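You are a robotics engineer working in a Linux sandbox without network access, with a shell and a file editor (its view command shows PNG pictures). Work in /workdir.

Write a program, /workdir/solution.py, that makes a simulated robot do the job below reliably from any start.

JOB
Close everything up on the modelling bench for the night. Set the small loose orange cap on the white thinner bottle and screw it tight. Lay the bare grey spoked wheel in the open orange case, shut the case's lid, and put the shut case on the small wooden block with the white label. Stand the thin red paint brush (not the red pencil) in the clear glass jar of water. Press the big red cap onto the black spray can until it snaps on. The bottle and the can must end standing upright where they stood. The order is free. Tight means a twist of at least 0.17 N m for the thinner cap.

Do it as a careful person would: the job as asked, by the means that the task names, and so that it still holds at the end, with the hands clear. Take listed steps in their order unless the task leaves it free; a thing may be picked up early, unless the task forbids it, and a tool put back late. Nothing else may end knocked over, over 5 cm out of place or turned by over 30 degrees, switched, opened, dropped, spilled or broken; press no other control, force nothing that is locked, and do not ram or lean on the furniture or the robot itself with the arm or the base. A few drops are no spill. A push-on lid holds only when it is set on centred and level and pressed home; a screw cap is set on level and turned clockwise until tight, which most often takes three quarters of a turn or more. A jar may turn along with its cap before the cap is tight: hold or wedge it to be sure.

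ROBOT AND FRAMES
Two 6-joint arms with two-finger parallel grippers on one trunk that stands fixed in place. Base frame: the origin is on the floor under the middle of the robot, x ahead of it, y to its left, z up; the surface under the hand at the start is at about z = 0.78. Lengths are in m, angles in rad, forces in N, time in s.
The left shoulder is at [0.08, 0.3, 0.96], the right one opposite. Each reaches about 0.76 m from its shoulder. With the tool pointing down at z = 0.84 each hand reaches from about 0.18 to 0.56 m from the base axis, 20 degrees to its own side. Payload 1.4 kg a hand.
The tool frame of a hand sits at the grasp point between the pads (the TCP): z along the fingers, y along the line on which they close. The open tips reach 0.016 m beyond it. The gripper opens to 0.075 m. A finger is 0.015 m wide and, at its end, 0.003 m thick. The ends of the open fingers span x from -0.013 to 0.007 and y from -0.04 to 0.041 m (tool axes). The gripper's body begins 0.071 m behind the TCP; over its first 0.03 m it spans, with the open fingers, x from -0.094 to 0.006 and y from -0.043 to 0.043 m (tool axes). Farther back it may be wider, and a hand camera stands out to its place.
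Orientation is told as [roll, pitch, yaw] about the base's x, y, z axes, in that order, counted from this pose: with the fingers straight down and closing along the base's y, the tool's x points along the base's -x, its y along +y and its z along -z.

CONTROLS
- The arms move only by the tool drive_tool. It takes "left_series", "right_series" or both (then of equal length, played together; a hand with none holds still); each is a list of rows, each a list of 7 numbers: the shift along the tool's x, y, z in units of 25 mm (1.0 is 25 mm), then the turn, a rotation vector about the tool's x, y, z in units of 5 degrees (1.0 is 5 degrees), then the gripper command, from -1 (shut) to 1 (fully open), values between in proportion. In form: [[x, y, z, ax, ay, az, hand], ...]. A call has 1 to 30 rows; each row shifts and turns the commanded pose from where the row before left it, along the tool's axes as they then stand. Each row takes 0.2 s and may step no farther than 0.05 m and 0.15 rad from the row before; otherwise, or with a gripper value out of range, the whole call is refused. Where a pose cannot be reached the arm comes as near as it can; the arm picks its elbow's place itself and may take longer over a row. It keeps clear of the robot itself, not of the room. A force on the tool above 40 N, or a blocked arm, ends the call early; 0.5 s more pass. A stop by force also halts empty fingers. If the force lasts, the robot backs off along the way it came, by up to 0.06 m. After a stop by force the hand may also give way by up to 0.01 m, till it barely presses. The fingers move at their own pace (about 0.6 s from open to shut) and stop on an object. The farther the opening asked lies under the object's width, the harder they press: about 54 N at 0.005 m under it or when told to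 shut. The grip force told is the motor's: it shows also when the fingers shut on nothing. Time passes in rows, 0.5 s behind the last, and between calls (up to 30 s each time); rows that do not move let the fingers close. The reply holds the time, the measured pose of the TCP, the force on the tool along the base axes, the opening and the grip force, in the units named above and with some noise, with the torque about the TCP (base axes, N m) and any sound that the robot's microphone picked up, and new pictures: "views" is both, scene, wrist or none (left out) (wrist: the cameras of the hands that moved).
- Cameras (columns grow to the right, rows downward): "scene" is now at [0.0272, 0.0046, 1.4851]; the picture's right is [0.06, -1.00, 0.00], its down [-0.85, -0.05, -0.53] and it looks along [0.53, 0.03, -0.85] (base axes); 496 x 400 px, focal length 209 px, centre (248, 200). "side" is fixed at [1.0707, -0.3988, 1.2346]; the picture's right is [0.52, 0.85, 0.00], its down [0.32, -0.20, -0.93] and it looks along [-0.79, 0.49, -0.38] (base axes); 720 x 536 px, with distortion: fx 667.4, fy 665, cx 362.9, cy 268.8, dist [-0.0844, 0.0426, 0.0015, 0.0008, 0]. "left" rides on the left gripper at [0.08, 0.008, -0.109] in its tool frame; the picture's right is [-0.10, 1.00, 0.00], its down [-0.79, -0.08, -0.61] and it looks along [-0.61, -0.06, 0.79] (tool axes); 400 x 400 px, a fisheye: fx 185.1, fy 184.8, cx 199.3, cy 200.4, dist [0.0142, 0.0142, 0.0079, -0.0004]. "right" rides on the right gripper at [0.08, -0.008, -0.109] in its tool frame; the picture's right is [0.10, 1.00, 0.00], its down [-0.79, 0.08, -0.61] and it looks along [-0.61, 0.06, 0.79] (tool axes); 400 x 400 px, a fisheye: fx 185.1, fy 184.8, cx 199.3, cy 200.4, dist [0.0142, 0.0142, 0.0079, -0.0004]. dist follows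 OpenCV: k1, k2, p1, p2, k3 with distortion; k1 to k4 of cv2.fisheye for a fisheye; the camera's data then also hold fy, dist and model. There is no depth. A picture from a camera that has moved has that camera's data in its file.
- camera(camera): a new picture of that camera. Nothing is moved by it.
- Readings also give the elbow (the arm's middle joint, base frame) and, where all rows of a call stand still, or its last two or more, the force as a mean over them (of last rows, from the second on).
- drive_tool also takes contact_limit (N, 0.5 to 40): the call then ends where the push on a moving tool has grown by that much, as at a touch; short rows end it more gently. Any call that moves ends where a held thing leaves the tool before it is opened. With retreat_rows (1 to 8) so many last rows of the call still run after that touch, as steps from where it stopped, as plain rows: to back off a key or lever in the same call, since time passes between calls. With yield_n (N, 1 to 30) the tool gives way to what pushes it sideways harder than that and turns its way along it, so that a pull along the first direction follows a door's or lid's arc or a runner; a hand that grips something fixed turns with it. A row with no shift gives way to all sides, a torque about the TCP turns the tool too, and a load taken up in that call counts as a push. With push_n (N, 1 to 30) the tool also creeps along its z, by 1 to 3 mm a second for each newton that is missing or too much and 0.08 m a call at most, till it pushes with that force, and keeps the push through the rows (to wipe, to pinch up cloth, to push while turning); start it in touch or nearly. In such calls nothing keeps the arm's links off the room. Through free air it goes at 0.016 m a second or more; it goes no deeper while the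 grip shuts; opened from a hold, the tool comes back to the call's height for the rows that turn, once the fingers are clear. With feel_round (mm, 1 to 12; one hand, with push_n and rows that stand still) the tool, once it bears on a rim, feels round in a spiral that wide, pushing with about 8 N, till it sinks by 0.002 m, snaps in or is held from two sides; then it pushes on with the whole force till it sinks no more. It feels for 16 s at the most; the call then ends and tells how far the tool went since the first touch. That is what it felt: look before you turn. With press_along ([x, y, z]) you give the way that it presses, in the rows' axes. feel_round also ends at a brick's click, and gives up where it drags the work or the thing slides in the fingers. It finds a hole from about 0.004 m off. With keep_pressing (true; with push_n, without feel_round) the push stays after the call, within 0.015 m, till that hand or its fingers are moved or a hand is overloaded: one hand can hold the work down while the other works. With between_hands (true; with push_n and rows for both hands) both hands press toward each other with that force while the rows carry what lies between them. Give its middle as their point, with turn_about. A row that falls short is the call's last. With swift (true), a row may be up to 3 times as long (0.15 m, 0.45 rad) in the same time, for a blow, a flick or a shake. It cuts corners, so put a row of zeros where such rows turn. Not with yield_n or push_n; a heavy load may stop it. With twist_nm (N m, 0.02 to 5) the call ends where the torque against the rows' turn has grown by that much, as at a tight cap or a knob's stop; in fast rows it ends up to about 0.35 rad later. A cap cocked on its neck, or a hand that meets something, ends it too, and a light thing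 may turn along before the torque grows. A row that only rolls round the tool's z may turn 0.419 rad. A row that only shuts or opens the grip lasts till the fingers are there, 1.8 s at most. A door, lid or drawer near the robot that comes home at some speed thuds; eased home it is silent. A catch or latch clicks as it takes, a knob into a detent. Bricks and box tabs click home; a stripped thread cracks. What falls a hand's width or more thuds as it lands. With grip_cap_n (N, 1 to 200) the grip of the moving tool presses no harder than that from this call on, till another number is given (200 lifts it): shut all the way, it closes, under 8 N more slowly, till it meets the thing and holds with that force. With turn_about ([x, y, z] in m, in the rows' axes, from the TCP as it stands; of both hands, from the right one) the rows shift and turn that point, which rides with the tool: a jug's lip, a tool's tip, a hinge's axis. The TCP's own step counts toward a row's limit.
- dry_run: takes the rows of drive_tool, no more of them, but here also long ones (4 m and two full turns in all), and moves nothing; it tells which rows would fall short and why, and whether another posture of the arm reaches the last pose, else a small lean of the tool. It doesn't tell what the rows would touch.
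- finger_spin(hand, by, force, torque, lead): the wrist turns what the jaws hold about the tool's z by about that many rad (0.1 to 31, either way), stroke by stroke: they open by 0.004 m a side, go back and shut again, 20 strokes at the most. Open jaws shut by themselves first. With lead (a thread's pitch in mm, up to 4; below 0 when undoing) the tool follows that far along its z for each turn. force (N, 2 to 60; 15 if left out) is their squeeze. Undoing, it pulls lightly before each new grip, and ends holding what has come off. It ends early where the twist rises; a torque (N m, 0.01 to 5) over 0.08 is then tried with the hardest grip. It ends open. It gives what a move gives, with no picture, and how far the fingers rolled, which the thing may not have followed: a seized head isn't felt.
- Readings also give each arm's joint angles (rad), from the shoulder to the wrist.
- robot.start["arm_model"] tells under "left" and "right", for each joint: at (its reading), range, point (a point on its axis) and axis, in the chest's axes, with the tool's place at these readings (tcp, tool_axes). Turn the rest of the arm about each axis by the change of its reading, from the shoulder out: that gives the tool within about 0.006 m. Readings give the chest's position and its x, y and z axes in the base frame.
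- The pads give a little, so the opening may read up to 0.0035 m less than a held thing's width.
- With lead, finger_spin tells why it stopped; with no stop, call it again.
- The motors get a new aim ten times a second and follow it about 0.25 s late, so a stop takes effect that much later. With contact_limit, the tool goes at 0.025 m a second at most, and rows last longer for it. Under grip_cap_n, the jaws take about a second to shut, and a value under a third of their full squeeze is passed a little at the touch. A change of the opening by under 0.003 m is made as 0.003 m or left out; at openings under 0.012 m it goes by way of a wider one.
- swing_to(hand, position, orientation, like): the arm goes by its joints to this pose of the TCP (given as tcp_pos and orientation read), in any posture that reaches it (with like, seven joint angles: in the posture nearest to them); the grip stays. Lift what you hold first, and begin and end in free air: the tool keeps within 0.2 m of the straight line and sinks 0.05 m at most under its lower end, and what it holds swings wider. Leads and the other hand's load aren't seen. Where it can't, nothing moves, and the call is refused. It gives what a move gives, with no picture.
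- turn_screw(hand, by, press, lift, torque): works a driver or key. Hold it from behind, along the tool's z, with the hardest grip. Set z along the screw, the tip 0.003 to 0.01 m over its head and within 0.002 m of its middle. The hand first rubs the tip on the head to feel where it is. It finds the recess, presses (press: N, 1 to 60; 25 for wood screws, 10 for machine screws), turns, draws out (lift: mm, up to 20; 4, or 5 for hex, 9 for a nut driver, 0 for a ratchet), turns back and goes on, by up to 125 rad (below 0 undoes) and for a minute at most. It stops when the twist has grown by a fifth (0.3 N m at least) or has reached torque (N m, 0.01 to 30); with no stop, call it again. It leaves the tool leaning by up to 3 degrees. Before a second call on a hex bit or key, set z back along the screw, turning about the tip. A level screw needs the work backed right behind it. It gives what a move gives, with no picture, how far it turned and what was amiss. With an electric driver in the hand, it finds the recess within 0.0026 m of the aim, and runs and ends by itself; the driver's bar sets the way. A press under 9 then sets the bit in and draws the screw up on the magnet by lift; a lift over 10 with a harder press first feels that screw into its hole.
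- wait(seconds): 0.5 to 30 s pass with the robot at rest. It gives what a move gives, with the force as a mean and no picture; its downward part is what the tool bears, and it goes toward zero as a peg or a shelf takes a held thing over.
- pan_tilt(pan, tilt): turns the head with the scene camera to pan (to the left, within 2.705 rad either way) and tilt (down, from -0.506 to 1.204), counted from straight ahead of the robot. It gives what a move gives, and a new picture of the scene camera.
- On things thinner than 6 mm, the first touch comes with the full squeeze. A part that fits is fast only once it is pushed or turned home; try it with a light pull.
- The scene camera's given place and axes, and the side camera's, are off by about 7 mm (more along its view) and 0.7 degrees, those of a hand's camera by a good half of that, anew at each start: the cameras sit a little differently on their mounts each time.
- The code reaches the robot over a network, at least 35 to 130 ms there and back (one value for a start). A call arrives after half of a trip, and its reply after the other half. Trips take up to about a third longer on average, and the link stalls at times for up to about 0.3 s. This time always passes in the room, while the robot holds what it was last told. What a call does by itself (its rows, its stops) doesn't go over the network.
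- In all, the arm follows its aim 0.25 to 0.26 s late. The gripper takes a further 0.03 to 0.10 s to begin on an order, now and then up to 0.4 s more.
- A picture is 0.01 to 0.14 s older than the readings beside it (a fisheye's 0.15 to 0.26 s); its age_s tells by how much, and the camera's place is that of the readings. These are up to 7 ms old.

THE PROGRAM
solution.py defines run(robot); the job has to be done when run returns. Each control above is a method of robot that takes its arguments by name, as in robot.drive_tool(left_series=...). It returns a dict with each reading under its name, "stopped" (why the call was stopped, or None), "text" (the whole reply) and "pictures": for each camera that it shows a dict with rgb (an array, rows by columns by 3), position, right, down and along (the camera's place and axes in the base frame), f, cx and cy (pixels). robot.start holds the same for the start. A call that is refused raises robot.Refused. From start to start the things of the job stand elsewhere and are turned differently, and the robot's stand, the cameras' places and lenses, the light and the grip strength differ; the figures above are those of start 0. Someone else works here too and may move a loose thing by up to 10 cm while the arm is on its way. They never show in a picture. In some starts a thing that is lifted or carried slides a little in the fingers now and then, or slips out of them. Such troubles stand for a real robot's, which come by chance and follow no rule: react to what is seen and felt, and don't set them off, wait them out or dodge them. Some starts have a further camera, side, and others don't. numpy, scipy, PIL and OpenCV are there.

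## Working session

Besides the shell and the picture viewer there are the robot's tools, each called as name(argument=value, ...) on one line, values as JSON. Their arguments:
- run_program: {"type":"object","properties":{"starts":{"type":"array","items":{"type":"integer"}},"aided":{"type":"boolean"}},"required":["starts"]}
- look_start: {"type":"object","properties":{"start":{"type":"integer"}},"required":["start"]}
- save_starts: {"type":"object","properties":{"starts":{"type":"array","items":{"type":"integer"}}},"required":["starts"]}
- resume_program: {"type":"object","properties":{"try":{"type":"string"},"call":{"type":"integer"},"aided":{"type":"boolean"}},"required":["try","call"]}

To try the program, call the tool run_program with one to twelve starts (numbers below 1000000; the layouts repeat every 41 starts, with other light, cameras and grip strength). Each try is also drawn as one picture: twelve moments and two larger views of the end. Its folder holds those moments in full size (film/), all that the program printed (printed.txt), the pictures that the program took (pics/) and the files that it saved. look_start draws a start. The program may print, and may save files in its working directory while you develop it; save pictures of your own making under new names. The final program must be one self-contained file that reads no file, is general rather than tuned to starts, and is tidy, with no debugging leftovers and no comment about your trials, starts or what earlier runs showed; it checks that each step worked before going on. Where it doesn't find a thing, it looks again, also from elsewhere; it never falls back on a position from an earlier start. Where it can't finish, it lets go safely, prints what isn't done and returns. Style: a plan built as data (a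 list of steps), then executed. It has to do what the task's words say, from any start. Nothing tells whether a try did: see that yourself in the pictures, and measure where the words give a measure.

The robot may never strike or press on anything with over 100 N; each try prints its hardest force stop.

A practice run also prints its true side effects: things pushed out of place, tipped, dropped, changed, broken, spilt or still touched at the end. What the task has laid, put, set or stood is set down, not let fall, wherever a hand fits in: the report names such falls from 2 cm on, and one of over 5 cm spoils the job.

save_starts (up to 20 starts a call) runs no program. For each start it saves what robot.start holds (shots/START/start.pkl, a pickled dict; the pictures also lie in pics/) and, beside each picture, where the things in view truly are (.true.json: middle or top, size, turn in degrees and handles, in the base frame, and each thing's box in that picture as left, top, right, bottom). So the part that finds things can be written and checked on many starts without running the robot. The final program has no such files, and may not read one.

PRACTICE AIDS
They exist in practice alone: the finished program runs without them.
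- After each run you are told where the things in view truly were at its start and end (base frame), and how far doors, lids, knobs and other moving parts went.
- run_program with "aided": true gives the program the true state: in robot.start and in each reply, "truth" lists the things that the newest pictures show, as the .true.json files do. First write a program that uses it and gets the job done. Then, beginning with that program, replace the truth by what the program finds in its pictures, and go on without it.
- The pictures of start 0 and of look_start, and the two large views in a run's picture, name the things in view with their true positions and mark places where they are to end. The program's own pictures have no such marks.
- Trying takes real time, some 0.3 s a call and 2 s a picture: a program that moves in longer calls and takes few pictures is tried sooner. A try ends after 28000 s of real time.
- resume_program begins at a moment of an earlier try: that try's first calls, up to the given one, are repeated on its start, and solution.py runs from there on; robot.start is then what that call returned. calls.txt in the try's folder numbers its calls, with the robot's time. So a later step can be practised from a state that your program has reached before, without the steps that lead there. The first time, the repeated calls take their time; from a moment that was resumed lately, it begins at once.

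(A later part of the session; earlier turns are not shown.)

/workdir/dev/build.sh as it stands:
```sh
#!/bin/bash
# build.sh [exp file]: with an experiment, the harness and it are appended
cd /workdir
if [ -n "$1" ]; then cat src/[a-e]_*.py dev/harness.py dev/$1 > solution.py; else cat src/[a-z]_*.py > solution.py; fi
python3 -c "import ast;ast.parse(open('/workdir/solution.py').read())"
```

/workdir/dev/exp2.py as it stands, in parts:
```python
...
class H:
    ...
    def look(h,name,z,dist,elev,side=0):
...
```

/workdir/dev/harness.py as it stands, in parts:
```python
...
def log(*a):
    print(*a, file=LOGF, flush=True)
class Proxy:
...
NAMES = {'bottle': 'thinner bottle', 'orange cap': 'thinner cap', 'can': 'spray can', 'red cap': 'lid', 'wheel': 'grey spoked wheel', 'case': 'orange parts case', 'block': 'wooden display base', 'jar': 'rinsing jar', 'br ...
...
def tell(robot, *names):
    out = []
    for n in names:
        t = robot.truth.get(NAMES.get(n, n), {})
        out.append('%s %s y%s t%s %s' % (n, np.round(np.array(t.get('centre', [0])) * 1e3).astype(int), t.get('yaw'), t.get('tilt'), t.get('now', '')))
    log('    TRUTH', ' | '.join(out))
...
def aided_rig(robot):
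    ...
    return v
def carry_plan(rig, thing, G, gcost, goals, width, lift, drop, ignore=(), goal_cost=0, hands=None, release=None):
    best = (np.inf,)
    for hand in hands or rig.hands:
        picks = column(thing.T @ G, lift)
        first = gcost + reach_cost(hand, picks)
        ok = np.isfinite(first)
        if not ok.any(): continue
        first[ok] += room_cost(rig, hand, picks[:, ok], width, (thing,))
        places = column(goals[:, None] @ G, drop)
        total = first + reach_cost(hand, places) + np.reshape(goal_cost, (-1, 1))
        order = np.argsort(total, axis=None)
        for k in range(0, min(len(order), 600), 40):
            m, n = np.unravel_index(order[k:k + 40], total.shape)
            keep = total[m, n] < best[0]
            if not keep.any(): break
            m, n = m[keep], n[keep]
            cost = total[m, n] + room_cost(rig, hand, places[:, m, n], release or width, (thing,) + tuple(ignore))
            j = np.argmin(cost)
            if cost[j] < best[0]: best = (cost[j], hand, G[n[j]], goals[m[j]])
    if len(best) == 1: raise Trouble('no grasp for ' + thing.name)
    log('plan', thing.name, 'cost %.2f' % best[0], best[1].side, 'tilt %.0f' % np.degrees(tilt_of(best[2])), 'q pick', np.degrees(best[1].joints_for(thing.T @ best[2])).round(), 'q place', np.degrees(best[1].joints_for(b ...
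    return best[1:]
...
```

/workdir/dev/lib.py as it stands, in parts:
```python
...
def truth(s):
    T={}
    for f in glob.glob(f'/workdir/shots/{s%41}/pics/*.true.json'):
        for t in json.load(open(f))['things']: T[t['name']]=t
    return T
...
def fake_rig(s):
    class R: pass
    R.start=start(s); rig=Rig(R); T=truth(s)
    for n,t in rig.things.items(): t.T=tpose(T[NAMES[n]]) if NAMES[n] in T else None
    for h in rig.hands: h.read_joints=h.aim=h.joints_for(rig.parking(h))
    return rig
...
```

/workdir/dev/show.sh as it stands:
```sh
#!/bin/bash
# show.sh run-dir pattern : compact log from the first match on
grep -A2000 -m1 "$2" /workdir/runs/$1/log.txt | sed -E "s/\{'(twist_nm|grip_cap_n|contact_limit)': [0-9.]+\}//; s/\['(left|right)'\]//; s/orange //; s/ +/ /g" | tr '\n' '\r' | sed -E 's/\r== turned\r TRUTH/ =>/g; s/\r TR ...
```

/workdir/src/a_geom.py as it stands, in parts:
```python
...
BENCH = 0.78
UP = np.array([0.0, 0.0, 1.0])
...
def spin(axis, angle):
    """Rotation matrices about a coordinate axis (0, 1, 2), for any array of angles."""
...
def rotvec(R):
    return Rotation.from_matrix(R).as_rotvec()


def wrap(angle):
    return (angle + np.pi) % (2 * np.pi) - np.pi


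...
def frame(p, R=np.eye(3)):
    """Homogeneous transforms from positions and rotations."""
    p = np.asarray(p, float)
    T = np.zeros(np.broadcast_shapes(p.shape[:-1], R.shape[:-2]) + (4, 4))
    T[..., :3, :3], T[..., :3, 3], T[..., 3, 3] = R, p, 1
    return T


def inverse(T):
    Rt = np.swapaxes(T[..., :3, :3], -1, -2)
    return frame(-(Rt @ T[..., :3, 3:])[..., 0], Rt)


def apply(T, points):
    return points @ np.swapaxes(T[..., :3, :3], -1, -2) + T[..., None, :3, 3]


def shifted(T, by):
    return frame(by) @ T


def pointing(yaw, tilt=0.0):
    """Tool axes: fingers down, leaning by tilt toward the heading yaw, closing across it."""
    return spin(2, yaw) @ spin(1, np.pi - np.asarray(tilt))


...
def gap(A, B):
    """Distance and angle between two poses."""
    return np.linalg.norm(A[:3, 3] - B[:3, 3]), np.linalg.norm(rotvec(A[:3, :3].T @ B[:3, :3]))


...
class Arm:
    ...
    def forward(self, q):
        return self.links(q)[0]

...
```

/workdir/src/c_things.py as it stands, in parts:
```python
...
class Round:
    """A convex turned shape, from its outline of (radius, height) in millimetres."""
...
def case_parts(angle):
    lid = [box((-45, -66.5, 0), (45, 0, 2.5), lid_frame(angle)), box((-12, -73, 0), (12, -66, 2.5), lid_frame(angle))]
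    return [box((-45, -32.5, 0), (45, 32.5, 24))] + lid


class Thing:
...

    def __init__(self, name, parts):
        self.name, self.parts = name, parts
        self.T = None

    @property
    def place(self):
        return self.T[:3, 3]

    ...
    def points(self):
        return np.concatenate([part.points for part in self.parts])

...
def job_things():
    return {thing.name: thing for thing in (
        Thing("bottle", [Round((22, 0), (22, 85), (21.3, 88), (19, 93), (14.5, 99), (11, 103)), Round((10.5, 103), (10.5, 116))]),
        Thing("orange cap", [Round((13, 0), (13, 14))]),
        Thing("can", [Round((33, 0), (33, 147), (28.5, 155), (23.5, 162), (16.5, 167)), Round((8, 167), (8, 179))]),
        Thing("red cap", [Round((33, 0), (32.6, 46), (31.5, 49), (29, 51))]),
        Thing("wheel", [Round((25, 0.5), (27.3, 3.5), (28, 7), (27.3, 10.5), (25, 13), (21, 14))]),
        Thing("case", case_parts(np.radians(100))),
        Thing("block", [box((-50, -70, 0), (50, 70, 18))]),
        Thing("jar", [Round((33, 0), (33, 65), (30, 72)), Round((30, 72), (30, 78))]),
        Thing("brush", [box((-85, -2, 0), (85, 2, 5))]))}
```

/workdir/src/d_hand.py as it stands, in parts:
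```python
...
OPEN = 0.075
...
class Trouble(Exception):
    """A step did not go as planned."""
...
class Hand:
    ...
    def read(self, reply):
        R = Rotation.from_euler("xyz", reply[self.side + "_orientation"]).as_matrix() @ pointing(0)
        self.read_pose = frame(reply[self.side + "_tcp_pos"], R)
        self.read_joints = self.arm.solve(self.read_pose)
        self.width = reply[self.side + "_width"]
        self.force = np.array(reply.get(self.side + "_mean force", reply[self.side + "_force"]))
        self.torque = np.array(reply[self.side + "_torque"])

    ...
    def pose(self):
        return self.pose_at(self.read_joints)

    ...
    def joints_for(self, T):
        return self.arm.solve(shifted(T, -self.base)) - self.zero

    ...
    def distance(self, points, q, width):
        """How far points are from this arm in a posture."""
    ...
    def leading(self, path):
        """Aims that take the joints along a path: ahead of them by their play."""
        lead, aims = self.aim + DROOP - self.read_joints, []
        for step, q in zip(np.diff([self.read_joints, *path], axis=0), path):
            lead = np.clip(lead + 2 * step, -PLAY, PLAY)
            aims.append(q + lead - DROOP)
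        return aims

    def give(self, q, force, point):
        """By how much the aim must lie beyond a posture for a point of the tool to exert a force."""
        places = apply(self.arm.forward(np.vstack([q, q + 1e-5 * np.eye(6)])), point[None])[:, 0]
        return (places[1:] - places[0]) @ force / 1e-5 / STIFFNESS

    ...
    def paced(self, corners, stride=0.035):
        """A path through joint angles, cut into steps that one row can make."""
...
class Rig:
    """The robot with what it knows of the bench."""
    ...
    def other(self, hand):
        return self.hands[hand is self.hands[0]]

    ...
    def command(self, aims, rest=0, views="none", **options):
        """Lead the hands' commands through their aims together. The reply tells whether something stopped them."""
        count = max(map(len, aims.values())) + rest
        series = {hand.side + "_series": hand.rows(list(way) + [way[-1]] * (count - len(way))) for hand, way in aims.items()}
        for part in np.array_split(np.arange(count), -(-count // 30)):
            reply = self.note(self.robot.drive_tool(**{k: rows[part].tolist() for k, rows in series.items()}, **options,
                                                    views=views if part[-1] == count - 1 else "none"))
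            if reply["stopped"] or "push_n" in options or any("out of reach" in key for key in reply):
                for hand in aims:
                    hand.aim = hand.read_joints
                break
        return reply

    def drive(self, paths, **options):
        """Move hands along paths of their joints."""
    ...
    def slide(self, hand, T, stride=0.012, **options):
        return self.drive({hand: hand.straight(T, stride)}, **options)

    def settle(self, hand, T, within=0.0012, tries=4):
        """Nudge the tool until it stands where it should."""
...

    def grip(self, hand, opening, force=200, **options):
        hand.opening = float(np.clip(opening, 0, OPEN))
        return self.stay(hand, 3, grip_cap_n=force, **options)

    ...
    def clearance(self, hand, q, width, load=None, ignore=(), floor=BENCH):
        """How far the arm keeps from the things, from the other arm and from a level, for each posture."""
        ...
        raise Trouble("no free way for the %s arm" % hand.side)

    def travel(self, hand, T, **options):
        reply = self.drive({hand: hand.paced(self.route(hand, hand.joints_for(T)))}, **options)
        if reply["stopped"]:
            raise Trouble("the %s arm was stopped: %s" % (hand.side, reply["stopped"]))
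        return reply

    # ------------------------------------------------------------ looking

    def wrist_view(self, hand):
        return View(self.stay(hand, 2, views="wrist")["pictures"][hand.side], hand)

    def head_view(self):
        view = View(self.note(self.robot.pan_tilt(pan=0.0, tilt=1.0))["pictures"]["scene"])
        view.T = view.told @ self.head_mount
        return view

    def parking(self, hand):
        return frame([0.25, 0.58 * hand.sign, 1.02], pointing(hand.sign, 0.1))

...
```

```bash
cd /workdir; python3 - <<'EOF'
import re
p='src/d_hand.py'; s=open(p).read()
s=s.replace('''if reply["stopped"] or "push_n" in options or any(''','''if reply["stopped"] or any(''')
s=s.replace('''    def grip(self, hand, opening, force=200, **options):''','''    def press(self, hand, T, point, before, after, rest=2):
        """Let the force with which a point of the tool pushes down at the pose T change slowly."""
        q = hand.joints_for(T)
        forces = np.linspace(before, after, int(abs(after - before) / 4) + 2)[1:]
        return self.command({hand: [q + hand.give(q, -UP * force, point) for force in forces]}, rest=rest)

    def grip(self, hand, opening, force=200, **options):''')
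s=s.replace('''    # ------------------------------------------------------------ looking
''','''    def park(self, hand):
        if gap(hand.pose, self.parking(hand))[0] > 0.05:
            self.travel(hand, self.parking(hand))

    # ------------------------------------------------------------ looking
''')
open(p,'w').write(s)
EOF
cat > src/e_jobs.py <<'EOF'


# ---------------------------------------------------------------- choosing grasps and ways

AROUND = np.radians(np.arange(0, 360, 10))


def grasp(point, tilt, depth, yaw=0.0):
    """A tool pose in a thing's frame that pinches it at a point, so far beyond the TCP."""
    return frame(point, pointing(yaw, np.radians(tilt))) @ frame([0.003, 0, -depth])


def turned(T, angles):
    """A pose turned about its own z."""
    return T @ frame(np.zeros(3), spin(2, angles))


def column(poses, height):
    """Poses with the vertical way down to them."""
    return np.array([shifted(poses, UP * height * s) for s in (0, 0.2, 0.5, 1)])


def best_way(rig, hand, ways, width, ignore=(), cost=0.0, limit=np.inf):
    """The cost and the number of the way (second axis) that a hand follows with the most ease and room."""
    q = hand.joints_for(ways)
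    slack = hand.arm.slack(q).min(0)
    cost = cost + np.where(slack > 0.04, 4 * np.maximum(0.25 - slack, 0) + 0.2 * np.abs(q[0, :, 4]) + 0.1 * np.abs(q[0, :, 5]), np.inf)
    best, number = limit, None
    for part in np.array_split(np.argsort(cost), len(cost) // 8 + 1):
        part = part[cost[part] < best]
        if not len(part):
            break
        room = rig.clearance(hand, q[:, part], width, ignore=ignore, floor=BENCH - 0.02).min(0)
        total = cost[part] + np.where(room > 0.002, 60 * np.maximum(0.02 - room, 0), np.inf)
        if total.min() < best:
            best, number = total.min(), part[np.argmin(total)]
    return (np.inf, None) if number is None else (best, number)


class Carry:
    """How a thing may be carried: the grasps with their costs, and the ways of the thing at its goal."""

    def __init__(self, thing, grasps, opening, goals, near=(), force=200):
        self.thing, self.grasps, self.opening, self.goals, self.near, self.force = thing, grasps, opening, goals, near, force

    def choose(self, rig, hands=None):
        thing, best = self.thing, (np.inf,)
        starts = turned(thing.T, AROUND if thing.round else [0.0])
        for hand in hands or rig.hands:
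            for G, cost in self.grasps:
                total, start = best_way(rig, hand, column(starts @ G, HOVER), self.opening, (thing,), cost, best[0])
                if start is not None:
                    total, goal = best_way(rig, hand, self.goals() @ G, thing.width + 0.008, (thing, *self.near), total, best[0])
                    if goal is not None:
                        best = total, hand, G, starts[start], goal
        if len(best) == 1:
            raise Trouble("no way to carry the " + thing.name)
        _, self.hand, self.G, thing.T, self.goal = best


HOVER = 0.07


def pick(rig, carry):
    """Take a thing from where it lies and lift it."""
    thing = carry.thing
    for attempt in range(4):
        carry.choose(rig)
        hand, G, expected = carry.hand, carry.G, thing.T
        rig.park(rig.other(hand))
        hand.opening = carry.opening
        rig.travel(hand, shifted(thing.T @ G, UP * HOVER))
        rig.look(hand, thing)
        if gap(expected, thing.T)[0] < 0.015 and gap(expected, thing.T)[1] < 0.15:
            break
    above = thing.points[:, 2].max() - (G @ [-0.003, 0, 0.016, 1])[2] + 0.012
    for height in (above, 0.0):
        rig.slide(hand, shifted(thing.T @ G, UP * height), 0.008)
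        for _ in range(3):
            rig.settle(hand, shifted(thing.T @ G, UP * height))
            rig.look(hand, thing)
            if gap(hand.pose, shifted(thing.T @ G, UP * height))[0] < 0.002:
                break
    rig.grip(hand, 0, carry.force)
    if abs(hand.width - thing.width) > 0.005:
        raise Trouble("the %s is not between the fingers" % thing.name)
    hand.load, hand.hold = thing, inverse(hand.pose) @ thing.T
    hand.hold[1, 3] = inverse(G)[1, 3]
    rig.slide(hand, shifted(hand.pose, UP * 0.015), 0.005)
    rig.look(hand, thing)
    rig.slide(hand, shifted(hand.pose, UP * 0.04))
    return hand


def release(rig, hand, opening, away):
    rig.grip(hand, opening)
    hand.load = None
    rig.slide(hand, shifted(hand.pose, away), 0.008)


# ---------------------------------------------------------------- the thinner

RIM = 0.116


def hooking(x, z, lean):
    """The cap over the bottle's rim: shifted, and leaning about the inner edge at its back."""
    return frame([x - 0.011, 0, z], spin(1, -np.radians(lean))) @ frame([0.011, 0, 0])


def set_thinner_cap(rig):
    cap, bottle = rig.things["orange cap"], rig.things["bottle"]
    marks = np.array([hooking(0, -0.011, 0), hooking(0, 0.03, 0), hooking(-0.005, -0.002, 25), hooking(-0.005, 0.03, 25)])

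    def rims():
        return turned(frame(bottle.place + UP * RIM), AROUND)

    carry = Carry(cap, [(grasp((0, 0, 0.009), tilt, 0.010), tilt / 40) for tilt in (0, 10, 20, 30)], 0.05,
                  lambda: rims() @ marks[:, None], (bottle,))
    hand = pick(rig, carry)

    def at(x, z, lean):
        return rims()[carry.goal] @ hooking(x, z, lean) @ inverse(hand.hold)

    rig.travel(hand, at(-0.005, 0.03, 25))
    rig.look(hand, cap, bottle)
    for z in (0.006, -0.002):
        rig.slide(hand, at(-0.005, z, 25), 0.005)
        rig.settle(hand, at(-0.005, z, 25))
        rig.look(hand, cap, bottle)
    way = [at(x, -0.0025, 25) for x in np.linspace(-0.005, 0.004, 5)[1:]]
    way += [at(0.004, -0.003, lean) for lean in np.linspace(25, 0, 11)[1:]]
    way += [at(x, z, 0) for x, z in ((0.003, -0.005), (0.002, -0.007), (0, -0.009), (0, -0.011))]
    rig.drive({hand: hand.joints_for(np.array(way))}, rest=2)
    rig.look(hand, cap, bottle)
    if cap.place[2] > BENCH + RIM - 0.005:
        raise Trouble("the cap rests on the rim")
    release(rig, hand, 0.045, UP * 0.03)
    rig.look(hand, cap, bottle)


def screw_thinner_cap(rig):
    cap, bottle = rig.things["orange cap"], rig.things["bottle"]
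    holder, hand = rig.hands
    headings = turned(frame(bottle.place), AROUND)
    H = grasp((0, 0, 0.067), 70, 0.012)
    best = (np.inf,)
    for tilt, half in ((0, 22), (10, 12)):
        G, half = grasp((0, 0, 0.116), tilt, 0.010), np.radians(half)
        ways = np.array([turned(headings, half) @ G, turned(headings, -half) @ G, shifted(headings @ G, UP * 0.025)])
        slack = hand.slack(ways).min(0)
        cost = np.where(slack > 0.02, 4 * np.maximum(0.25 - slack, 0) + tilt / 10, np.inf)
        ways = np.array([headings @ H @ frame([0, 0, -back]) for back in (0, 0.03, 0.06)])
        total, k = best_way(rig, holder, ways, OPEN, (bottle, cap), cost, best[0])
        if k is not None:
            best = total, AROUND[k], G, half
    if len(best) == 1:
        raise Trouble("no way to hold the bottle")
    _, heading, G, half = best
    log('screw plan', best[0], np.degrees(heading), np.degrees(half))

    def axis():
        return turned(frame(bottle.place), heading)

    rig.park(hand)
    holder.opening = OPEN
    rig.travel(holder, shifted(axis() @ H @ frame([0, 0, -0.06]), UP * 0.03))
    for back in (0.035, 0.0):
        rig.look(holder, bottle)
        rig.slide(holder, axis() @ H @ frame([0, 0, -back]), 0.008)
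        rig.settle(holder, axis() @ H @ frame([0, 0, -back]))
    rig.grip(holder, 0, 30)
    rig.look(holder, bottle, cap)
    hand.opening = 0.04
    rig.travel(hand, shifted(axis() @ grasp((0, 0, 0.116), 20, 0.010), UP * 0.06))
    for height in (0.02, 0.0):
        rig.look(hand, bottle, cap)
        rig.slide(hand, shifted(axis() @ G, UP * height), 0.008)
        rig.settle(hand, shifted(axis() @ G, UP * height))
    rig.look(hand, bottle, cap)
    point = inverse(G) @ [0, 0, 0.116, 1]
    for stroke in range(16):
        rig.drive({hand: hand.joints_for(turned(axis(), np.linspace(-half if stroke else 0, half, 9)[1:]) @ G)})
        rig.settle(hand, turned(axis(), half) @ G, 0.002)
        rig.grip(hand, 0)
        path = hand.joints_for(turned(axis(), np.linspace(half, -half, 12)[1:]) @ G)
        reply = rig.command({hand: [q + hand.give(q, -4 * UP, point[:3]) for q in hand.leading(path)]}, twist_nm=0.25)
        rig.look(hand, bottle, cap)
        if reply["stopped"]:
            break
        rig.grip(hand, 0.036)
    return hand, axis(), G
EOF
python3 - <<'EOF'
p='/workdir/src/c_things.py'; s=open(p).read()
s=s.replace('''    def __init__(self, name, parts):
        self.name, self.parts = name, parts
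        self.T = None
''','''    def __init__(self, name, parts, width=0.0):
        self.name, self.parts, self.width = name, parts, width
        self.round = isinstance(parts[0], Round)
        self.T = None
''')
s=s.replace('[Round((13, 0), (13, 14))])','[Round((13, 0), (13, 14))], 0.025)').replace('(31.5, 49), (29, 51))])','(31.5, 49), (29, 51))], 0.065)').replace('(25, 13), (21, 14))])','(25, 13), (21, 14))], 0.055)').replace('case_parts(np.radians(100)))','case_parts(np.radians(100)), 0.064)').replace('(85, 2, 5))])','(85, 2, 5))], 0.003)')
open(p,'w').write(s)
p='/workdir/dev/harness.py'; s=open(p).read()
s=s[:s.index('def carry_plan')]
s+='''def true_look(rig, hand, *things):
    robot = rig.robot; robot.tag = 'look ' + ','.join(t.name for t in things) + (' holding ' + hand.load.name if hand.load else '')
    rig.wrist_view(hand)
    if SIDE and 'side' in robot.start['pictures']: robot.camera(camera='side')
    robot.tag = ''
    tell(robot, *[t.name for t in things])
    for t in things:
        d = robot.truth[NAMES[t.name]]; mid = (t.points[:, 2].max() if t.name != 'case' else 0.024) / 2
        if t.name == 'jar': mid = 0.039
        R = t.T[:3, :3] if t.round or t is hand.load else spin(2, np.radians(d['yaw']))
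        t.T = frame(d['centre'] - mid * R[:, 2], R)
        if t is hand.load: hand.hold = inverse(hand.pose) @ t.T
SIDE = False
Rig.look = true_look
'''
open(p,'w').write(s)
EOF
cat > dev/exp11.py <<'EOF'
def run(robot):
    global SIDE
    robot, rig = aided_rig(robot)
    set_thinner_cap(rig)
    SIDE = True
    hand, A, G = screw_thinner_cap(rig)
    log('== beyond')
    now = np.arctan2(*(inverse(A) @ hand.pose @ inverse(G))[[1, 0], 0])
    for a in range(1, 12):
        r = rig.command({hand: hand.joints_for(turned(A, now - np.radians([4 * a - 2, 4 * a])) @ G)}, rest=3)
        log('   lag %.2f' % np.degrees(hand.aim[5] - hand.read_joints[5]))
        rig.look(hand, rig.things['bottle'], rig.things['orange cap'])
        if now - np.radians(4 * a) < -0.55: break
EOF
dev/build.sh exp11.py
```

```text
(no output)
```

run_program(starts=[0,36], aided=true)

```text
start 0: the program crashed; ended at 130 s after 78 calls; force stops 0; side effects: thinner is still touched; thinner/cap is still touched; picture: runs/016_start0/film.png
truly, at the start (base frame, m): thinner bottle middle [0.43, -0.235, 0.838], turned -108.0 degrees; grey spoked wheel middle [0.316, -0.145, 0.787], turned 50.0 degrees; parts case top [0.351, -0.018, 0.782], turned 118.0 degrees; parts case lid middle [0.314, -0.037, 0.839], turned to 100.0 degrees (shut 0.0, open 115.0); orange parts case middle [0.351, -0.018, 0.792], turned 118.0 degrees; wooden display base middle [0.512, -0.01, 0.789], turned 168.0 degrees; red paint brush middle [0.327, 0.291, 0.783], turned 131.0 degrees; rinsing jar middle [0.679, 0.144, 0.822], turned -11.0 degrees; spray can middle [0.538, 0.139, 0.869], turned 18.0 degrees; thinner cap middle [0.51, -0.22, 0.787], turned -90.0 degrees; lid middle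 [0.55, 0.26, 0.806], turned -90.0 degrees; timer dial middle [0.625, -0.335, 0.828], turned to 0.0 degrees (shut 0.0, open 355.0); kitchen timer middle [0.625, -0.335, 0.797], turned -90.0 degrees; steel parts dish middle [0.645, -0.455, 0.801], turned -90.0 degrees; black computer mouse middle [0.68, -0.219, 0.801], turned -87.0 degrees; left mouse button middle [0.703, -0.2, 0.81], turned to -0.0 degrees (shut 0.0, open 2.0)
truly, at the end (base frame, m): thinner bottle middle [0.431, -0.235, 0.838], turned -107.0 degrees; grey spoked wheel middle [0.316, -0.145, 0.787], turned 50.0 degrees; parts case top [0.351, -0.018, 0.782], turned 118.0 degrees; parts case lid middle [0.314, -0.037, 0.839], turned to 100.0 degrees (shut 0.0, open 115.0); orange parts case middle [0.351, -0.018, 0.792], turned 118.0 degrees; wooden display base middle [0.512, -0.01, 0.789], turned 168.0 degrees; red paint brush middle [0.327, 0.291, 0.783], turned 131.0 degrees; rinsing jar middle [0.679, 0.144, 0.822], turned -11.0 degrees; spray can middle [0.538, 0.139, 0.869], turned 18.0 degrees; thinner cap middle [0.431, -0.234, 0.895], turned -60.0 degrees; timer dial middle [0.625, -0.335, 0.828], turned to 0.0 degrees (shut 0.0, open 355.0); black computer mouse middle [0.68, -0.219, 0.801], turned -87.0 degrees; left mouse button middle [0.703, -0.2, 0.81], turned to -0.0 degrees (shut 0.0, open 2.0); steel parts dish middle [0.645, -0.455, 0.801], turned -90.0 degrees; blue sprue nippers middle [0.809, -0.181, 0.787], turned -90.0 degrees; instruction sheet middle [0.41, -0.62, 0.78], its own corners [[0.317, -0.775, 0.78], [0.524, -0.76, 0.78], [0.503, -0.465, 0.78], [0.296, -0.48, 0.781]], 100% lying open
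truly, parts that move: parts case lid turns from 0 (shut) to 115 (open) degrees: 100 at the start, 100 to 100 on the way, 100 at the end; timer dial turns from 0 (shut) to 355 (open) degrees: 0 at the start, 0 to 0 on the way, 0 at the end; left mouse button turns from 0 (shut) to 2 (open) degrees: -0 at the start, -0 to -0 on the way, -0 at the end; right mouse button turns from 0 (shut) to 2 (open) degrees: -0 at the start, -0 to -0 on the way, -0 at the end; tweezer leg turns from 0 (shut) to 6 (open) degrees: -0 at the start, -0 to -0 on the way, -0 at the end; lamp head turns from -25 (shut) to 45 (open) degrees: 0 at the start, 0 to 0 on the way, 0 at the end
Traceback (most recent call last):
  File "solution.py", line 1013, in run
    hand, A, G = screw_thinner_cap(rig)
                 ~~~~~~~~~~~~~~~~~^^^^^
  File "solution.py", line 920, in screw_thinner_cap
    reply = rig.command({hand: [q + hand.give(q, -4 * UP, point[:3]) for q in hand.leading(path)]}, twist_nm=0.25)
  File "solution.py", line 595, in command
    reply = self.note(self.robot.drive_tool(**{k: rows[part].tolist() for k, rows in series.items()}, **options,
                      ~~~~~~~~~~~~~~~~~~~~~^^^^^^^^^^^^^^^^^^^^^^^^^^^^^^^^^^^^^^^^^^^^^^^^^^^^^^^^^^^^^^^^^^^^^
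  File "solution.py", line 947, in call
    r = f(**k); s.note(r)
Refused: row 1 steps farther than a row can; nothing moved

start 36: the program crashed; ended at 86 s after 41 calls; force stops 0; side effects: none; picture: runs/016_start36/film.png
truly, at the start (base frame, m): thinner bottle middle [0.539, -0.21, 0.838], turned -143.0 degrees; grey spoked wheel middle [0.429, -0.3, 0.787], turned 134.0 degrees; parts case top [0.323, -0.072, 0.782], turned 27.0 degrees; parts case lid middle [0.304, -0.035, 0.839], turned to 100.0 degrees (shut 0.0, open 115.0); orange parts case middle [0.323, -0.072, 0.792], turned 27.0 degrees; wooden display base middle [0.556, -0.088, 0.789], turned -95.0 degrees; red paint brush middle [0.317, 0.123, 0.783], turned -119.0 degrees; rinsing jar middle [0.66, 0.15, 0.822], turned -90.0 degrees; spray can middle [0.46, 0.23, 0.869], turned -178.0 degrees; thinner cap middle [0.51, -0.27, 0.787], turned -90.0 degrees; timer dial middle [0.625, -0.385, 0.828], turned to 0.0 degrees (shut 0.0, open 355.0); kitchen timer middle [0.625, -0.385, 0.797], turned -90.0 degrees; lid middle [0.55, 0.21, 0.806], turned -90.0 degrees; black computer mouse middle [0.68, -0.269, 0.801], turned -87.0 degrees; right mouse button middle [0.706, -0.285, 0.81], turned to -0.0 degrees (shut 0.0, open 2.0); left mouse button middle [0.703, -0.25, 0.81], turned to -0.0 degrees (shut 0.0, open 2.0)
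truly, at the end (base frame, m): thinner bottle middle [0.54, -0.21, 0.838], turned -143.0 degrees; grey spoked wheel middle [0.429, -0.3, 0.787], turned 134.0 degrees; parts case top [0.323, -0.072, 0.782], turned 27.0 degrees; parts case lid middle [0.304, -0.035, 0.839], turned to 100.0 degrees (shut 0.0, open 115.0); orange parts case middle [0.323, -0.072, 0.792], turned 27.0 degrees; wooden display base middle [0.556, -0.088, 0.789], turned -95.0 degrees; red paint brush middle [0.317, 0.123, 0.783], turned -119.0 degrees; rinsing jar middle [0.66, 0.15, 0.822], turned -90.0 degrees; spray can middle [0.46, 0.23, 0.869], turned -178.0 degrees; thinner cap middle [0.54, -0.21, 0.895], turned -140.0 degrees; black computer mouse middle [0.68, -0.269, 0.801], turned -87.0 degrees; left mouse button middle [0.703, -0.25, 0.81], turned to -0.0 degrees (shut 0.0, open 2.0); timer dial middle [0.625, -0.385, 0.828], turned to 0.0 degrees (shut 0.0, open 355.0); right mouse button middle [0.706, -0.285, 0.81], turned to -0.0 degrees (shut 0.0, open 2.0); scroll wheel middle [0.712, -0.267, 0.802], turned to 0.0 degrees (shut 0.0, open 360.0); kitchen timer middle [0.625, -0.385, 0.797], turned -90.0 degrees
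truly, parts that move: parts case lid turns from 0 (shut) to 115 (open) degrees: 100 at the start, 100 to 100 on the way, 100 at the end; timer dial turns from 0 (shut) to 355 (open) degrees: 0 at the start, 0 to 0 on the way, 0 at the end; right mouse button turns from 0 (shut) to 2 (open) degrees: -0 at the start, -0 to -0 on the way, -0 at the end; left mouse button turns from 0 (shut) to 2 (open) degrees: -0 at the start, -0 to -0 on the way, -0 at the end; tweezer leg turns from 0 (shut) to 6 (open) degrees: -0 at the start, -0 to -0 on the way, -0 at the end; scroll wheel turns from 0 (shut) to 360 (open) degrees: 0 at the start, 0 to 0 on the way, 0 at the end
Traceback (most recent call last):
  File "solution.py", line 1013, in run
    hand, A, G = screw_thinner_cap(rig)
                 ~~~~~~~~~~~~~~~~~^^^^^
  File "solution.py", line 891, in screw_thinner_cap
    raise Trouble("no way to hold the bottle")
<run_path>.Trouble: no way to hold the bottle
```

```bash
cd /workdir; dev/show.sh 016_start0 "screw plan" 46 250; grep -c . runs/016_start0/calls.txt; grep -n "screw plan" -B2 runs/016_start0/log.txt | cut -c1-60
```

```text
screw plan 1.1778985340827186 340.0 22.0
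 #39 t85.6 r n13 p[ 254.4 -578.6 1019.2] F[-1. 1. -3.] M[-0.05 0. -0.03] w44.8 g0 
 #40 t90.2 l n20 p[ 571.4 297.4 1000.6] F[-5. 2. -1.] M[ 0.01 0.05 -0.08] w75.0 g0 
 #41 t94.8 l n20 p[ 369. -209.9 899.2] F[ 1. -1. 2.] M[ 0.14 0.07 -0.01] w75.0 g0 
 #42 t95.7 l n2 p[ 369. -209.8 899.1] F[-0. -0. 2.] M[ 0.06 0.04 -0.01] w75.0 g0  => bottle [ 431 -236 838] y-108.0 t0 
 #44 t97.8 l n7 p[ 392.9 -214.7 857.9] F[-2. 5. 2.] M[0.01 0.02 0.03] w75.0 g0 
 #45 t98.8 l n2 p[ 393.2 -216.7 858.2] F[-1. 6. 1.] M[0.02 0.01 0.03] w75.0 g0 
 #46 t99.7 l n2 p[ 393.2 -216.7 858.2] F[-2. 5. 1.] M[0. 0. 0.03] w75.0 g0  => bottle [ 431 -236 838] y-108.0 t0 
 #48 t101.4 l n5 p[ 424.5 -227.4 847.6] F[-3. 7. 2.] M[-0.08 -0.05 0.08] w75.0 g0 
 #49 t102.3 l n2 p[ 424.2 -228.8 845.7] F[-3. 5. 1.] M[-0.03 -0.01 -0.01] w75.0 g0 
 #50 t103.3 l n2 p[ 424.2 -229.3 846.9] F[ 1. -4. -0.] M[ 0.04 0. -0.01] w75.0 g0 
 #51 t104.3 l n2 p[ 423.8 -228.2 844.7] F[ 2. -6. -0.] M[ 0.08 0.05 -0.02] w75.0 g0 
 #52 t106.8 l n3 p[ 424.6 -227.7 845.6] F[ 1. -2. -1.] M[ 0.01 -0.02 0.04] w43.1 g26 
 #53 t107.8 l n2 p[ 424.6 -227.7 845.6] F[ 1. -3. 0.] M[-0.02 -0.07 0.04] w43.1 g26  => bottle [ 431 -235 838] y-108.0 t0 | cap [ 431 -235 895] y-60.0 t0 
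 #55 t111.1 r n13 p[ 427. -256.1 963. ] F[3. 1. 1.] M[0.04 0.03 0.07] w39.8 g0 {'right hand out of reach, approached as far as the arm can': 'row 13 (row 13: the arm would meet the other arm; short by 0.023 m and 0.035 rad)'} 
 #56 t112.0 r n2 p[ 426.9 -256.3 963. ] F[2. 0. 0.] M[-0.02 0.03 0.05] w39.8 g0  => bottle [ 431 -235 838] y-108.0 t0 | cap [ 431 -235 895] y-60.0 t0 
 #58 t114.5 r n9 p[ 429.8 -235.9 933.4] F[-10. -0. -4.] M[-0.07 -0.04 -0.05] w39.8 g0 
 #59 t115.4 r n2 p[ 430.3 -235.5 933.1] F[-2. 0. 0.] M[-0.06 0.01 -0.02] w39.8 g0 
 #60 t116.4 r n2 p[ 430.3 -235.6 933.1] F[-2. 0. 0.] M[-0.04 -0.01 -0.02] w39.8 g0 
 #61 t117.3 r n2 p[ 430.3 -235.6 933. ] F[-2. -0. 0.] M[-0.03 0.01 -0.04] w39.8 g0 
 #62 t118.3 r n2 p[ 428.7 -234.6 926.4] F[-3. -0. -0.] M[-0.02 -0.01 -0.05] w39.8 g0 
 #63 t119.3 r n2 p[ 428.7 -234.7 926.4] F[-3. 0. -0.] M[-0.06 -0.01 -0.03] w39.8 g0  => bottle [ 431 -235 838] y-108.0 t0 | cap [ 431 -235 895] y-60.0 t0 
 #65 t120.5 r n3 p[ 429.7 -234.9 918.8] F[1. 0. 2.] M[-0.03 0.03 0.02] w39.8 g0 {'right hand out of reach, approached as far as the arm can': 'row 3 (row 3: the arm would meet the other arm; short by 0.007 m and 0.0 rad)'} 
 #66 t121.3 r n2 p[ 429.6 -234.9 918.8] F[1. 1. 3.] M[-0.02 0.03 0.03] w39.8 g0 {'right hand out of reach, approached as far as the arm can': 'row 1 (row 1: the arm would meet the other arm; short by 0.017 m and 0.017 rad)'} 
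 #67 t122.0 r n2 p[ 429.6 -234.9 918.7] F[1. 0. 1.] M[-0.02 0.06 0.01] w39.8 g0 {'right hand out of reach, approached as far as the arm can': 'row 1 (row 1: the arm would meet the other arm; short by 0.016 m and 0.017 rad)'} 
 #68 t122.8 r n2 p[ 429.6 -234.9 918.7] F[2. 0. 1.] M[-0.04 0.05 0.02] w39.8 g0 {'right hand out of reach, approached as far as the arm can': 'row 1 (row 1: the arm would meet the other arm; short by 0.016 m and 0.017 rad)'} 
 #69 t123.5 r n2 p[ 429.6 -235. 918.7] F[1. 0. 1.] M[ 0.01 -0.03 0.02] w39.8 g0 {'right hand out of reach, approached as far as the arm can': 'row 1 (row 1: the arm would meet the other arm; short by 0.015 m and 0.017 rad)'} 
 #70 t124.5 r n2 p[ 429.5 -235. 918.6] F[1. 1. 1.] M[-0.01 0.05 0. ] w39.8 g0  => bottle [ 431 -235 838] y-108.0 t0 | cap [ 431 -235 895] y-60.0 t0 
 #72 t125.3 r n8 p[ 429.5 -235.1 918.5] F[-3. 0. -0.] M[-0.02 0.01 0.03] w39.8 g0 {'right hand out of reach, approached as far as the arm can': 'row 1 (row 1: the arm would meet the other arm; short by 0.015 m and 0.07 rad)'} 
 #73 t126.1 r n8 p[ 429.8 -235. 917.6] F[2. 2. 0.] M[-0.04 0.05 -0.05] w39.8 g0 {'right hand out of reach, approached as far as the arm can': 'row 1 (row 1: the arm would meet the other arm; short by 0.004 m and 0.07 rad)'} 
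 #74 t126.9 r n8 p[ 429.8 -235. 917.6] F[2. 0. 1.] M[ 0.03 0.03 -0.01] w39.8 g0 {'right hand out of reach, approached as far as the arm can': 'row 1 (row 1: the arm would meet the other arm; short by 0.004 m and 0.07 rad)'} 
 #75 t127.6 r n8 p[ 429.7 -235. 917.5] F[2. 0. 1.] M[-0.02 0.05 0.01] w39.8 g0 {'right hand out of reach, approached as far as the arm can': 'row 1 (row 1: the arm would meet the other arm; short by 0.004 m and 0.07 rad)'} 
 #76 t128.4 r n8 p[ 429.7 -235. 917.5] F[2. 2. 1.] M[-0.01 0.03 0. ] w39.8 g0 {'right hand out of reach, approached as far as the arm can': 'row 1 (row 1: the arm would meet the other arm; short by 0.004 m and 0.07 rad)'} 
 #77 t129.7 r n3 p[ 429.8 -235.5 917.8] F[3. 1. 2.] M[-0.08 0.05 -0.02] w0.0 g42 
77
46-  #38 t82.3  r n2 p[ 427.2 -236.1  932.7] F[-1. -1. -2.] 
47-    TRUTH orange cap [ 431 -236  895] y-60.0 t0  | bottle
48:screw plan 1.1778985340827186 340.0 22.0
```

```bash
cd /workdir; cat >> dev/harness.py <<'EOF'
def run(robot):
    try:
        main(robot)
    except Exception:
        import traceback; log('CRASH', traceback.format_exc()[-900:]); print('crash')
EOF
cat > dev/exp12.py <<'EOF'
def main(robot):
    robot = Proxy(robot); rig = Rig(robot); L, R = rig.hands
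    for height in (0.94, 1.03):
        paths = {}
        for hand in rig.hands:
            poses = frame(np.r_[hand.pose[:2, 3], height], pointing(hand.read_joints[0], np.radians(np.arange(0, 60, 3))))
            paths[hand] = hand.paced([hand.joints_for(poses[np.argmax(hand.slack(poses) > 0.05)])])
        rig.drive(paths)
    L.opening = 0.044; R.opening = 0.036
    rig.drive({R: R.paced([R.joints_for(frame([0.30, -0.30, 1.0], pointing(-0.5, 0.1)))])})
    out = []
    psi = np.radians(-50)
    for tau in (70, 80, 90):
        A = frame([0.31, -0.19, 0.80], spin(2, psi))      # the left pinch point; only looked at, never reached
        P = A @ grasp((0, 0, 0), tau, 0.012)
        for yaw in (0, 20, 40, 70, -40):
            for lean in (-15, 0, 15):
                hs = np.arange(0.15, 0.029, -0.005)
                Ts = np.array([A @ grasp((0, 0, h), lean, 0.010, np.radians(yaw)) for h in hs])
                lift = UP * 0.02
                Ts = shifted(Ts, lift); Pl = shifted(P, lift)
                def rows(hand, T):
                    T = np.concatenate([hand.arm.forward([hand.aim]), T]); D = inverse(T[:-1]) @ T[1:]
                    return np.c_[D[:, :3, 3] / 0.025, rotvec(D[:, :3, :3]) / np.radians(5), np.full(len(D), 2 * hand.opening / OPEN - 1)].round(6).tolist()
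                Rs = np.concatenate([[R.pose, R.pose], Ts]); Ls = np.array([shifted(Pl, [0, 0.2, 0.1])] + [Pl] * (len(Rs) - 1))
                Rs[:2] = shifted(Ts[0], [0, -0.15, 0])
                try:
                    r = robot.r.dry_run(left_series=rows(L, Ls), right_series=rows(R, Rs))
                    txt = r['text']
                except robot.Refused as e: txt = 'REFUSED ' + str(e)
                out.append((tau, yaw, lean, txt, R.slack(Ts), L.slack(Pl)))
                pickle.dump(out, open('dry.pkl', 'wb'))
EOF
dev/build.sh exp12.py
```

```text
(no output)
```

run_program(starts=[0], aided=true)

```text
start 0: the program ran to its end; ended at 6 s after 48 calls; force stops 0; side effects: none; picture: runs/017_start0/film.png
truly, at the start (base frame, m): thinner bottle middle [0.43, -0.235, 0.838], turned -108.0 degrees; grey spoked wheel middle [0.316, -0.145, 0.787], turned 50.0 degrees; parts case top [0.351, -0.018, 0.782], turned 118.0 degrees; parts case lid middle [0.314, -0.037, 0.839], turned to 100.0 degrees (shut 0.0, open 115.0); orange parts case middle [0.351, -0.018, 0.792], turned 118.0 degrees; wooden display base middle [0.512, -0.01, 0.789], turned 168.0 degrees; red paint brush middle [0.327, 0.291, 0.783], turned 131.0 degrees; rinsing jar middle [0.679, 0.144, 0.822], turned -11.0 degrees; spray can middle [0.538, 0.139, 0.869], turned 18.0 degrees; thinner cap middle [0.51, -0.22, 0.787], turned -90.0 degrees; lid middle [0.55, 0.26, 0.806], turned -90.0 degrees; timer dial middle [0.625, -0.335, 0.828], turned to 0.0 degrees (shut 0.0, open 355.0); kitchen timer middle [0.625, -0.335, 0.797], turned -90.0 degrees; steel parts dish middle [0.645, -0.455, 0.801], turned -90.0 degrees; black computer mouse middle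 [0.68, -0.219, 0.801], turned -87.0 degrees; left mouse button middle [0.703, -0.2, 0.81], turned to -0.0 degrees (shut 0.0, open 2.0)
truly, at the end (base frame, m): thinner bottle middle [0.43, -0.235, 0.838], turned -108.0 degrees; grey spoked wheel middle [0.316, -0.145, 0.787], turned 50.0 degrees; parts case top [0.351, -0.018, 0.782], turned 118.0 degrees; parts case lid middle [0.314, -0.037, 0.839], turned to 100.0 degrees (shut 0.0, open 115.0); orange parts case middle [0.351, -0.018, 0.792], turned 118.0 degrees; wooden display base middle [0.512, -0.01, 0.789], turned 168.0 degrees; red paint brush middle [0.327, 0.291, 0.783], turned 131.0 degrees; rinsing jar middle [0.679, 0.144, 0.822], turned -11.0 degrees; spray can middle [0.538, 0.139, 0.869], turned 18.0 degrees; lid middle [0.55, 0.26, 0.806], turned -90.0 degrees; thinner cap middle [0.51, -0.22, 0.787], turned -90.0 degrees; timer dial middle [0.625, -0.335, 0.828], turned to 0.0 degrees (shut 0.0, open 355.0); kitchen timer middle [0.625, -0.335, 0.797], turned -90.0 degrees; instruction sheet middle [0.41, -0.62, 0.78], its own corners [[0.317, -0.775, 0.78], [0.524, -0.76, 0.78], [0.503, -0.465, 0.78], [0.296, -0.48, 0.781]], 100% lying open; steel parts dish middle [0.645, -0.455, 0.801], turned -90.0 degrees; narrow sprue middle [0.748, 0.257, 0.787], turned -90.0 degrees
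truly, parts that move: parts case lid turns from 0 (shut) to 115 (open) degrees: 100 at the start, 100 to 100 on the way, 100 at the end; timer dial turns from 0 (shut) to 355 (open) degrees: 0 at the start, 0 to 0 on the way, 0 at the end; left mouse button turns from 0 (shut) to 2 (open) degrees: -0 at the start, -0 to -0 on the way, -0 at the end
```

```bash
cd /workdir; cat > dev/t15.py <<'EOF'
exec(open('/workdir/dev/lib.py').read())
import re
D=pickle.load(open('/workdir/runs/017_start0/dry.pkl','rb'))
print(D[1][3][:700])
hs=np.arange(0.15,0.029,-0.005)
for tau,yaw,lean,txt,sl,ls in D:
    m=[(int(a),b) for a,b in re.findall(r'row (\d+): ([^;)]*)',txt)]
    first=[a for a,b in m if 'other arm' in b]
    print('t%d y%d l%d: %s %s'%(tau,yaw,lean,round(hs[max(first[0]-4,0)]*1e3) if first else '-', '' if sl.min()>0 else 'reach%.0f'%(1e3*hs[np.argmax(sl>0)])),end=' | ' if lean<15 else '\n')
EOF
python3 dev/t15.py
```

```text
right hand would fall short: row 22, 23, 24, 25, 26, 27 (row 22: the arm would meet the other arm; short by 0.006 m and 0.0 rad; another posture of the arm reaches the last pose)
t70 y0 l-15: -  | t70 y0 l0: 60  | t70 y0 l15: 105 
t70 y20 l-15: -  | t70 y20 l0: -  | t70 y20 l15: 95 
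t70 y40 l-15: - reach145 | t70 y40 l0: -  | t70 y40 l15: - 
t70 y70 l-15: - reach135 | t70 y70 l0: -  | t70 y70 l15: - 
t70 y-40 l-15: -  | t70 y-40 l0: -  | t70 y-40 l15: - 
t80 y0 l-15: -  | t80 y0 l0: -  | t80 y0 l15: 70 
t80 y20 l-15: -  | t80 y20 l0: -  | t80 y20 l15: - 
t80 y40 l-15: - reach145 | t80 y40 l0: -  | t80 y40 l15: - 
t80 y70 l-15: - reach135 | t80 y70 l0: -  | t80 y70 l15: - 
t80 y-40 l-15: -  | t80 y-40 l0: -  | t80 y-40 l15: - 
t90 y0 l-15: -  | t90 y0 l0: -  | t90 y0 l15: - 
t90 y20 l-15: -  | t90 y20 l0: -  | t90 y20 l15: - 
t90 y40 l-15: - reach145 | t90 y40 l0: -  | t90 y40 l15: - 
t90 y70 l-15: - reach135 | t90 y70 l0: -  | t90 y70 l15: - 
t90 y-40 l-15: -  | t90 y-40 l0: -  | t90 y-40 l15: - 
```

```bash
cd /workdir; python3 - <<'EOF'
p='src/e_jobs.py'; s=open(p).read()
s=s[:s.index('def screw_thinner_cap')]
s+='''HOLD = grasp((0, 0, 0.067), 70, 0.012)                # the left hand on the bottle
TWIST = grasp((0, 0, 0.116), -9, 0.010)               # the right hand on the cap, leaning away from the left one
TWIST_WAY = np.array([shifted(grasp((0, 0, 0.116), 10, 0.010), [0.04, 0, 0.045]), shifted(TWIST, UP * 0.022), TWIST])
STROKE = np.radians(22)


def plan_hold(rig):
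    """The heading from which the left hand takes the bottle, and how far it moves it for the right hand to reach the cap."""
    cap, bottle = rig.things["orange cap"], rig.things["bottle"]
    holder, hand = rig.hands
    shifts = [np.zeros(3)] + [[d * np.cos(a), d * np.sin(a), 0.014] for d in (0.03, 0.06, 0.09) for a in np.radians([130, 160, 190, 220])]
    stands = turned(frame(bottle.place), AROUND)
    best = (np.inf,)
    for shift in np.array(shifts):
        works = shifted(stands, shift)
        slack = hand.slack(np.array([works @ G for G in TWIST_WAY] + [turned(works, a) @ TWIST for a in (STROKE, -STROKE)])).min(0)
        cost = np.where(slack > 0.03, 3 * np.maximum(0.15 - slack, 0) + 10 * np.linalg.norm(shift) + 0.5 * shift.any(), np.inf)
        ways = [stands @ HOLD @ frame([0, 0, -back]) for back in (0, 0.03, 0.06)]
        ways += [shifted(stands @ HOLD, shift * [s, s, 1]) for s in (0.5, 1)]
        others = [thing for thing in rig.things.values() if thing not in (cap, bottle) and thing.T is not None]
        if shift.any() and min(thing.distance(apply(shifted(bottle.T, shift), bottle.points)).min() for thing in others) < 0.01:
            continue
        total, k = best_way(rig, holder, np.array(ways), OPEN, (bottle, cap), cost, best[0])
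        if k is not None:
            best = total, AROUND[k], shift
    if len(best) == 1:
        raise Trouble("no way to hold the bottle")
    return best
'''
open(p,'w').write(s)
EOF
cat > dev/t16.py <<'EOF'
exec(open('/workdir/dev/lib.py').read())
t0=time.time()
for s in range(0,40):
  o=[]
  for done in (0,1):
    rig=fake_rig(s); L,R=rig.hands; th=rig.things; b=th['bottle']; th['orange cap'].T=shifted(b.T,UP*0.108)
    if done:
        th['wheel'].T=None; th['case'].parts=case_parts(0); th['case'].T=shifted(th['block'].T,UP*0.018); th['red cap'].T=shifted(th['can'].T,UP*0.135)
    try: c,h,sh=plan_hold(rig); o.append('%.1f h%d s%d'%(c,np.degrees(wrap(h)).round(),np.linalg.norm(sh[:2])*1e3+.5))
    except Trouble: o.append('NONE')
  print(s,'r%.2f'%np.linalg.norm(b.place[:2]-[0.06,-0.3]),' / '.join(o),end='\n' if s%3==2 else ' || ')
print(time.time()-t0)
EOF
python3 dev/t16.py
```

```text
0 r0.38 0.6 h-10 s0 / 0.0 h-60 s0 || 1 r0.40 NONE / 0.2 h-40 s0 || 2 r0.47 NONE / 1.3 h-60 s60
3 r0.44 0.7 h-70 s0 / 0.7 h-70 s0 || 4 r0.41 2.3 h-20 s30 / 0.1 h-60 s0 || 5 r0.30 0.3 h-10 s0 / 0.0 h-60 s0
6 r0.40 0.9 h-40 s0 / 0.0 h-50 s0 || 7 r0.47 NONE / 1.3 h-60 s60 || 8 r0.45 0.5 h-80 s0 / 0.5 h-80 s0
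9 r0.41 1.7 h-10 s30 / 0.0 h-50 s0 || 10 r0.39 0.1 h-40 s0 / 0.0 h-50 s0 || 11 r0.44 NONE / 1.3 h-40 s60
12 r0.44 3.0 h10 s90 / 0.7 h-60 s0 || 13 r0.46 1.7 h-70 s30 / 1.2 h-60 s60 || 14 r0.33 0.3 h0 s0 / 0.0 h-60 s0
15 r0.39 0.2 h-30 s0 / 0.1 h-40 s0 || 16 r0.35 0.1 h-30 s0 / 0.0 h-60 s0 || 17 r0.39 1.5 h0 s60 / 0.0 h-50 s0
18 r0.42 0.5 h-70 s0 / 0.5 h-70 s0 || 19 r0.42 2.2 h0 s60 / 0.1 h-60 s0 || 20 r0.42 1.1 h-70 s0 / 0.2 h-60 s0
21 r0.45 1.4 h-60 s30 / 1.2 h-50 s60 || 22 r0.33 0.2 h-20 s0 / 0.0 h-60 s0 || 23 r0.38 1.2 h-80 s0 / 0.0 h-50 s0
24 r0.33 1.0 h-60 s0 / 0.0 h-60 s0 || 25 r0.30 0.1 h-40 s0 / 0.0 h-60 s0 || 26 r0.33 0.5 h-10 s0 / 0.0 h-60 s0
27 r0.48 1.8 h-40 s90 / 1.6 h-50 s90 || 28 r0.45 1.9 h-10 s90 / 1.3 h-50 s60 || 29 r0.42 1.0 h-50 s0 / 0.5 h-40 s0
30 r0.42 NONE / 0.1 h-60 s0 || 31 r0.39 0.4 h-30 s0 / 0.0 h-60 s0 || 32 r0.34 0.3 h-10 s0 / 0.0 h-60 s0
33 r0.45 NONE / 1.4 h-40 s60 || 34 r0.39 1.0 h-50 s0 / 0.0 h-50 s0 || 35 r0.32 0.2 h-90 s0 / 0.0 h-60 s0
36 r0.49 NONE / 1.8 h-50 s90 || 37 r0.41 1.5 h-10 s60 / 0.1 h-60 s0 || 38 r0.44 2.3 h10 s90 / 0.9 h-70 s0
39 r0.44 1.3 h-80 s0 / 0.5 h-70 s0 || 4.513134002685547
```

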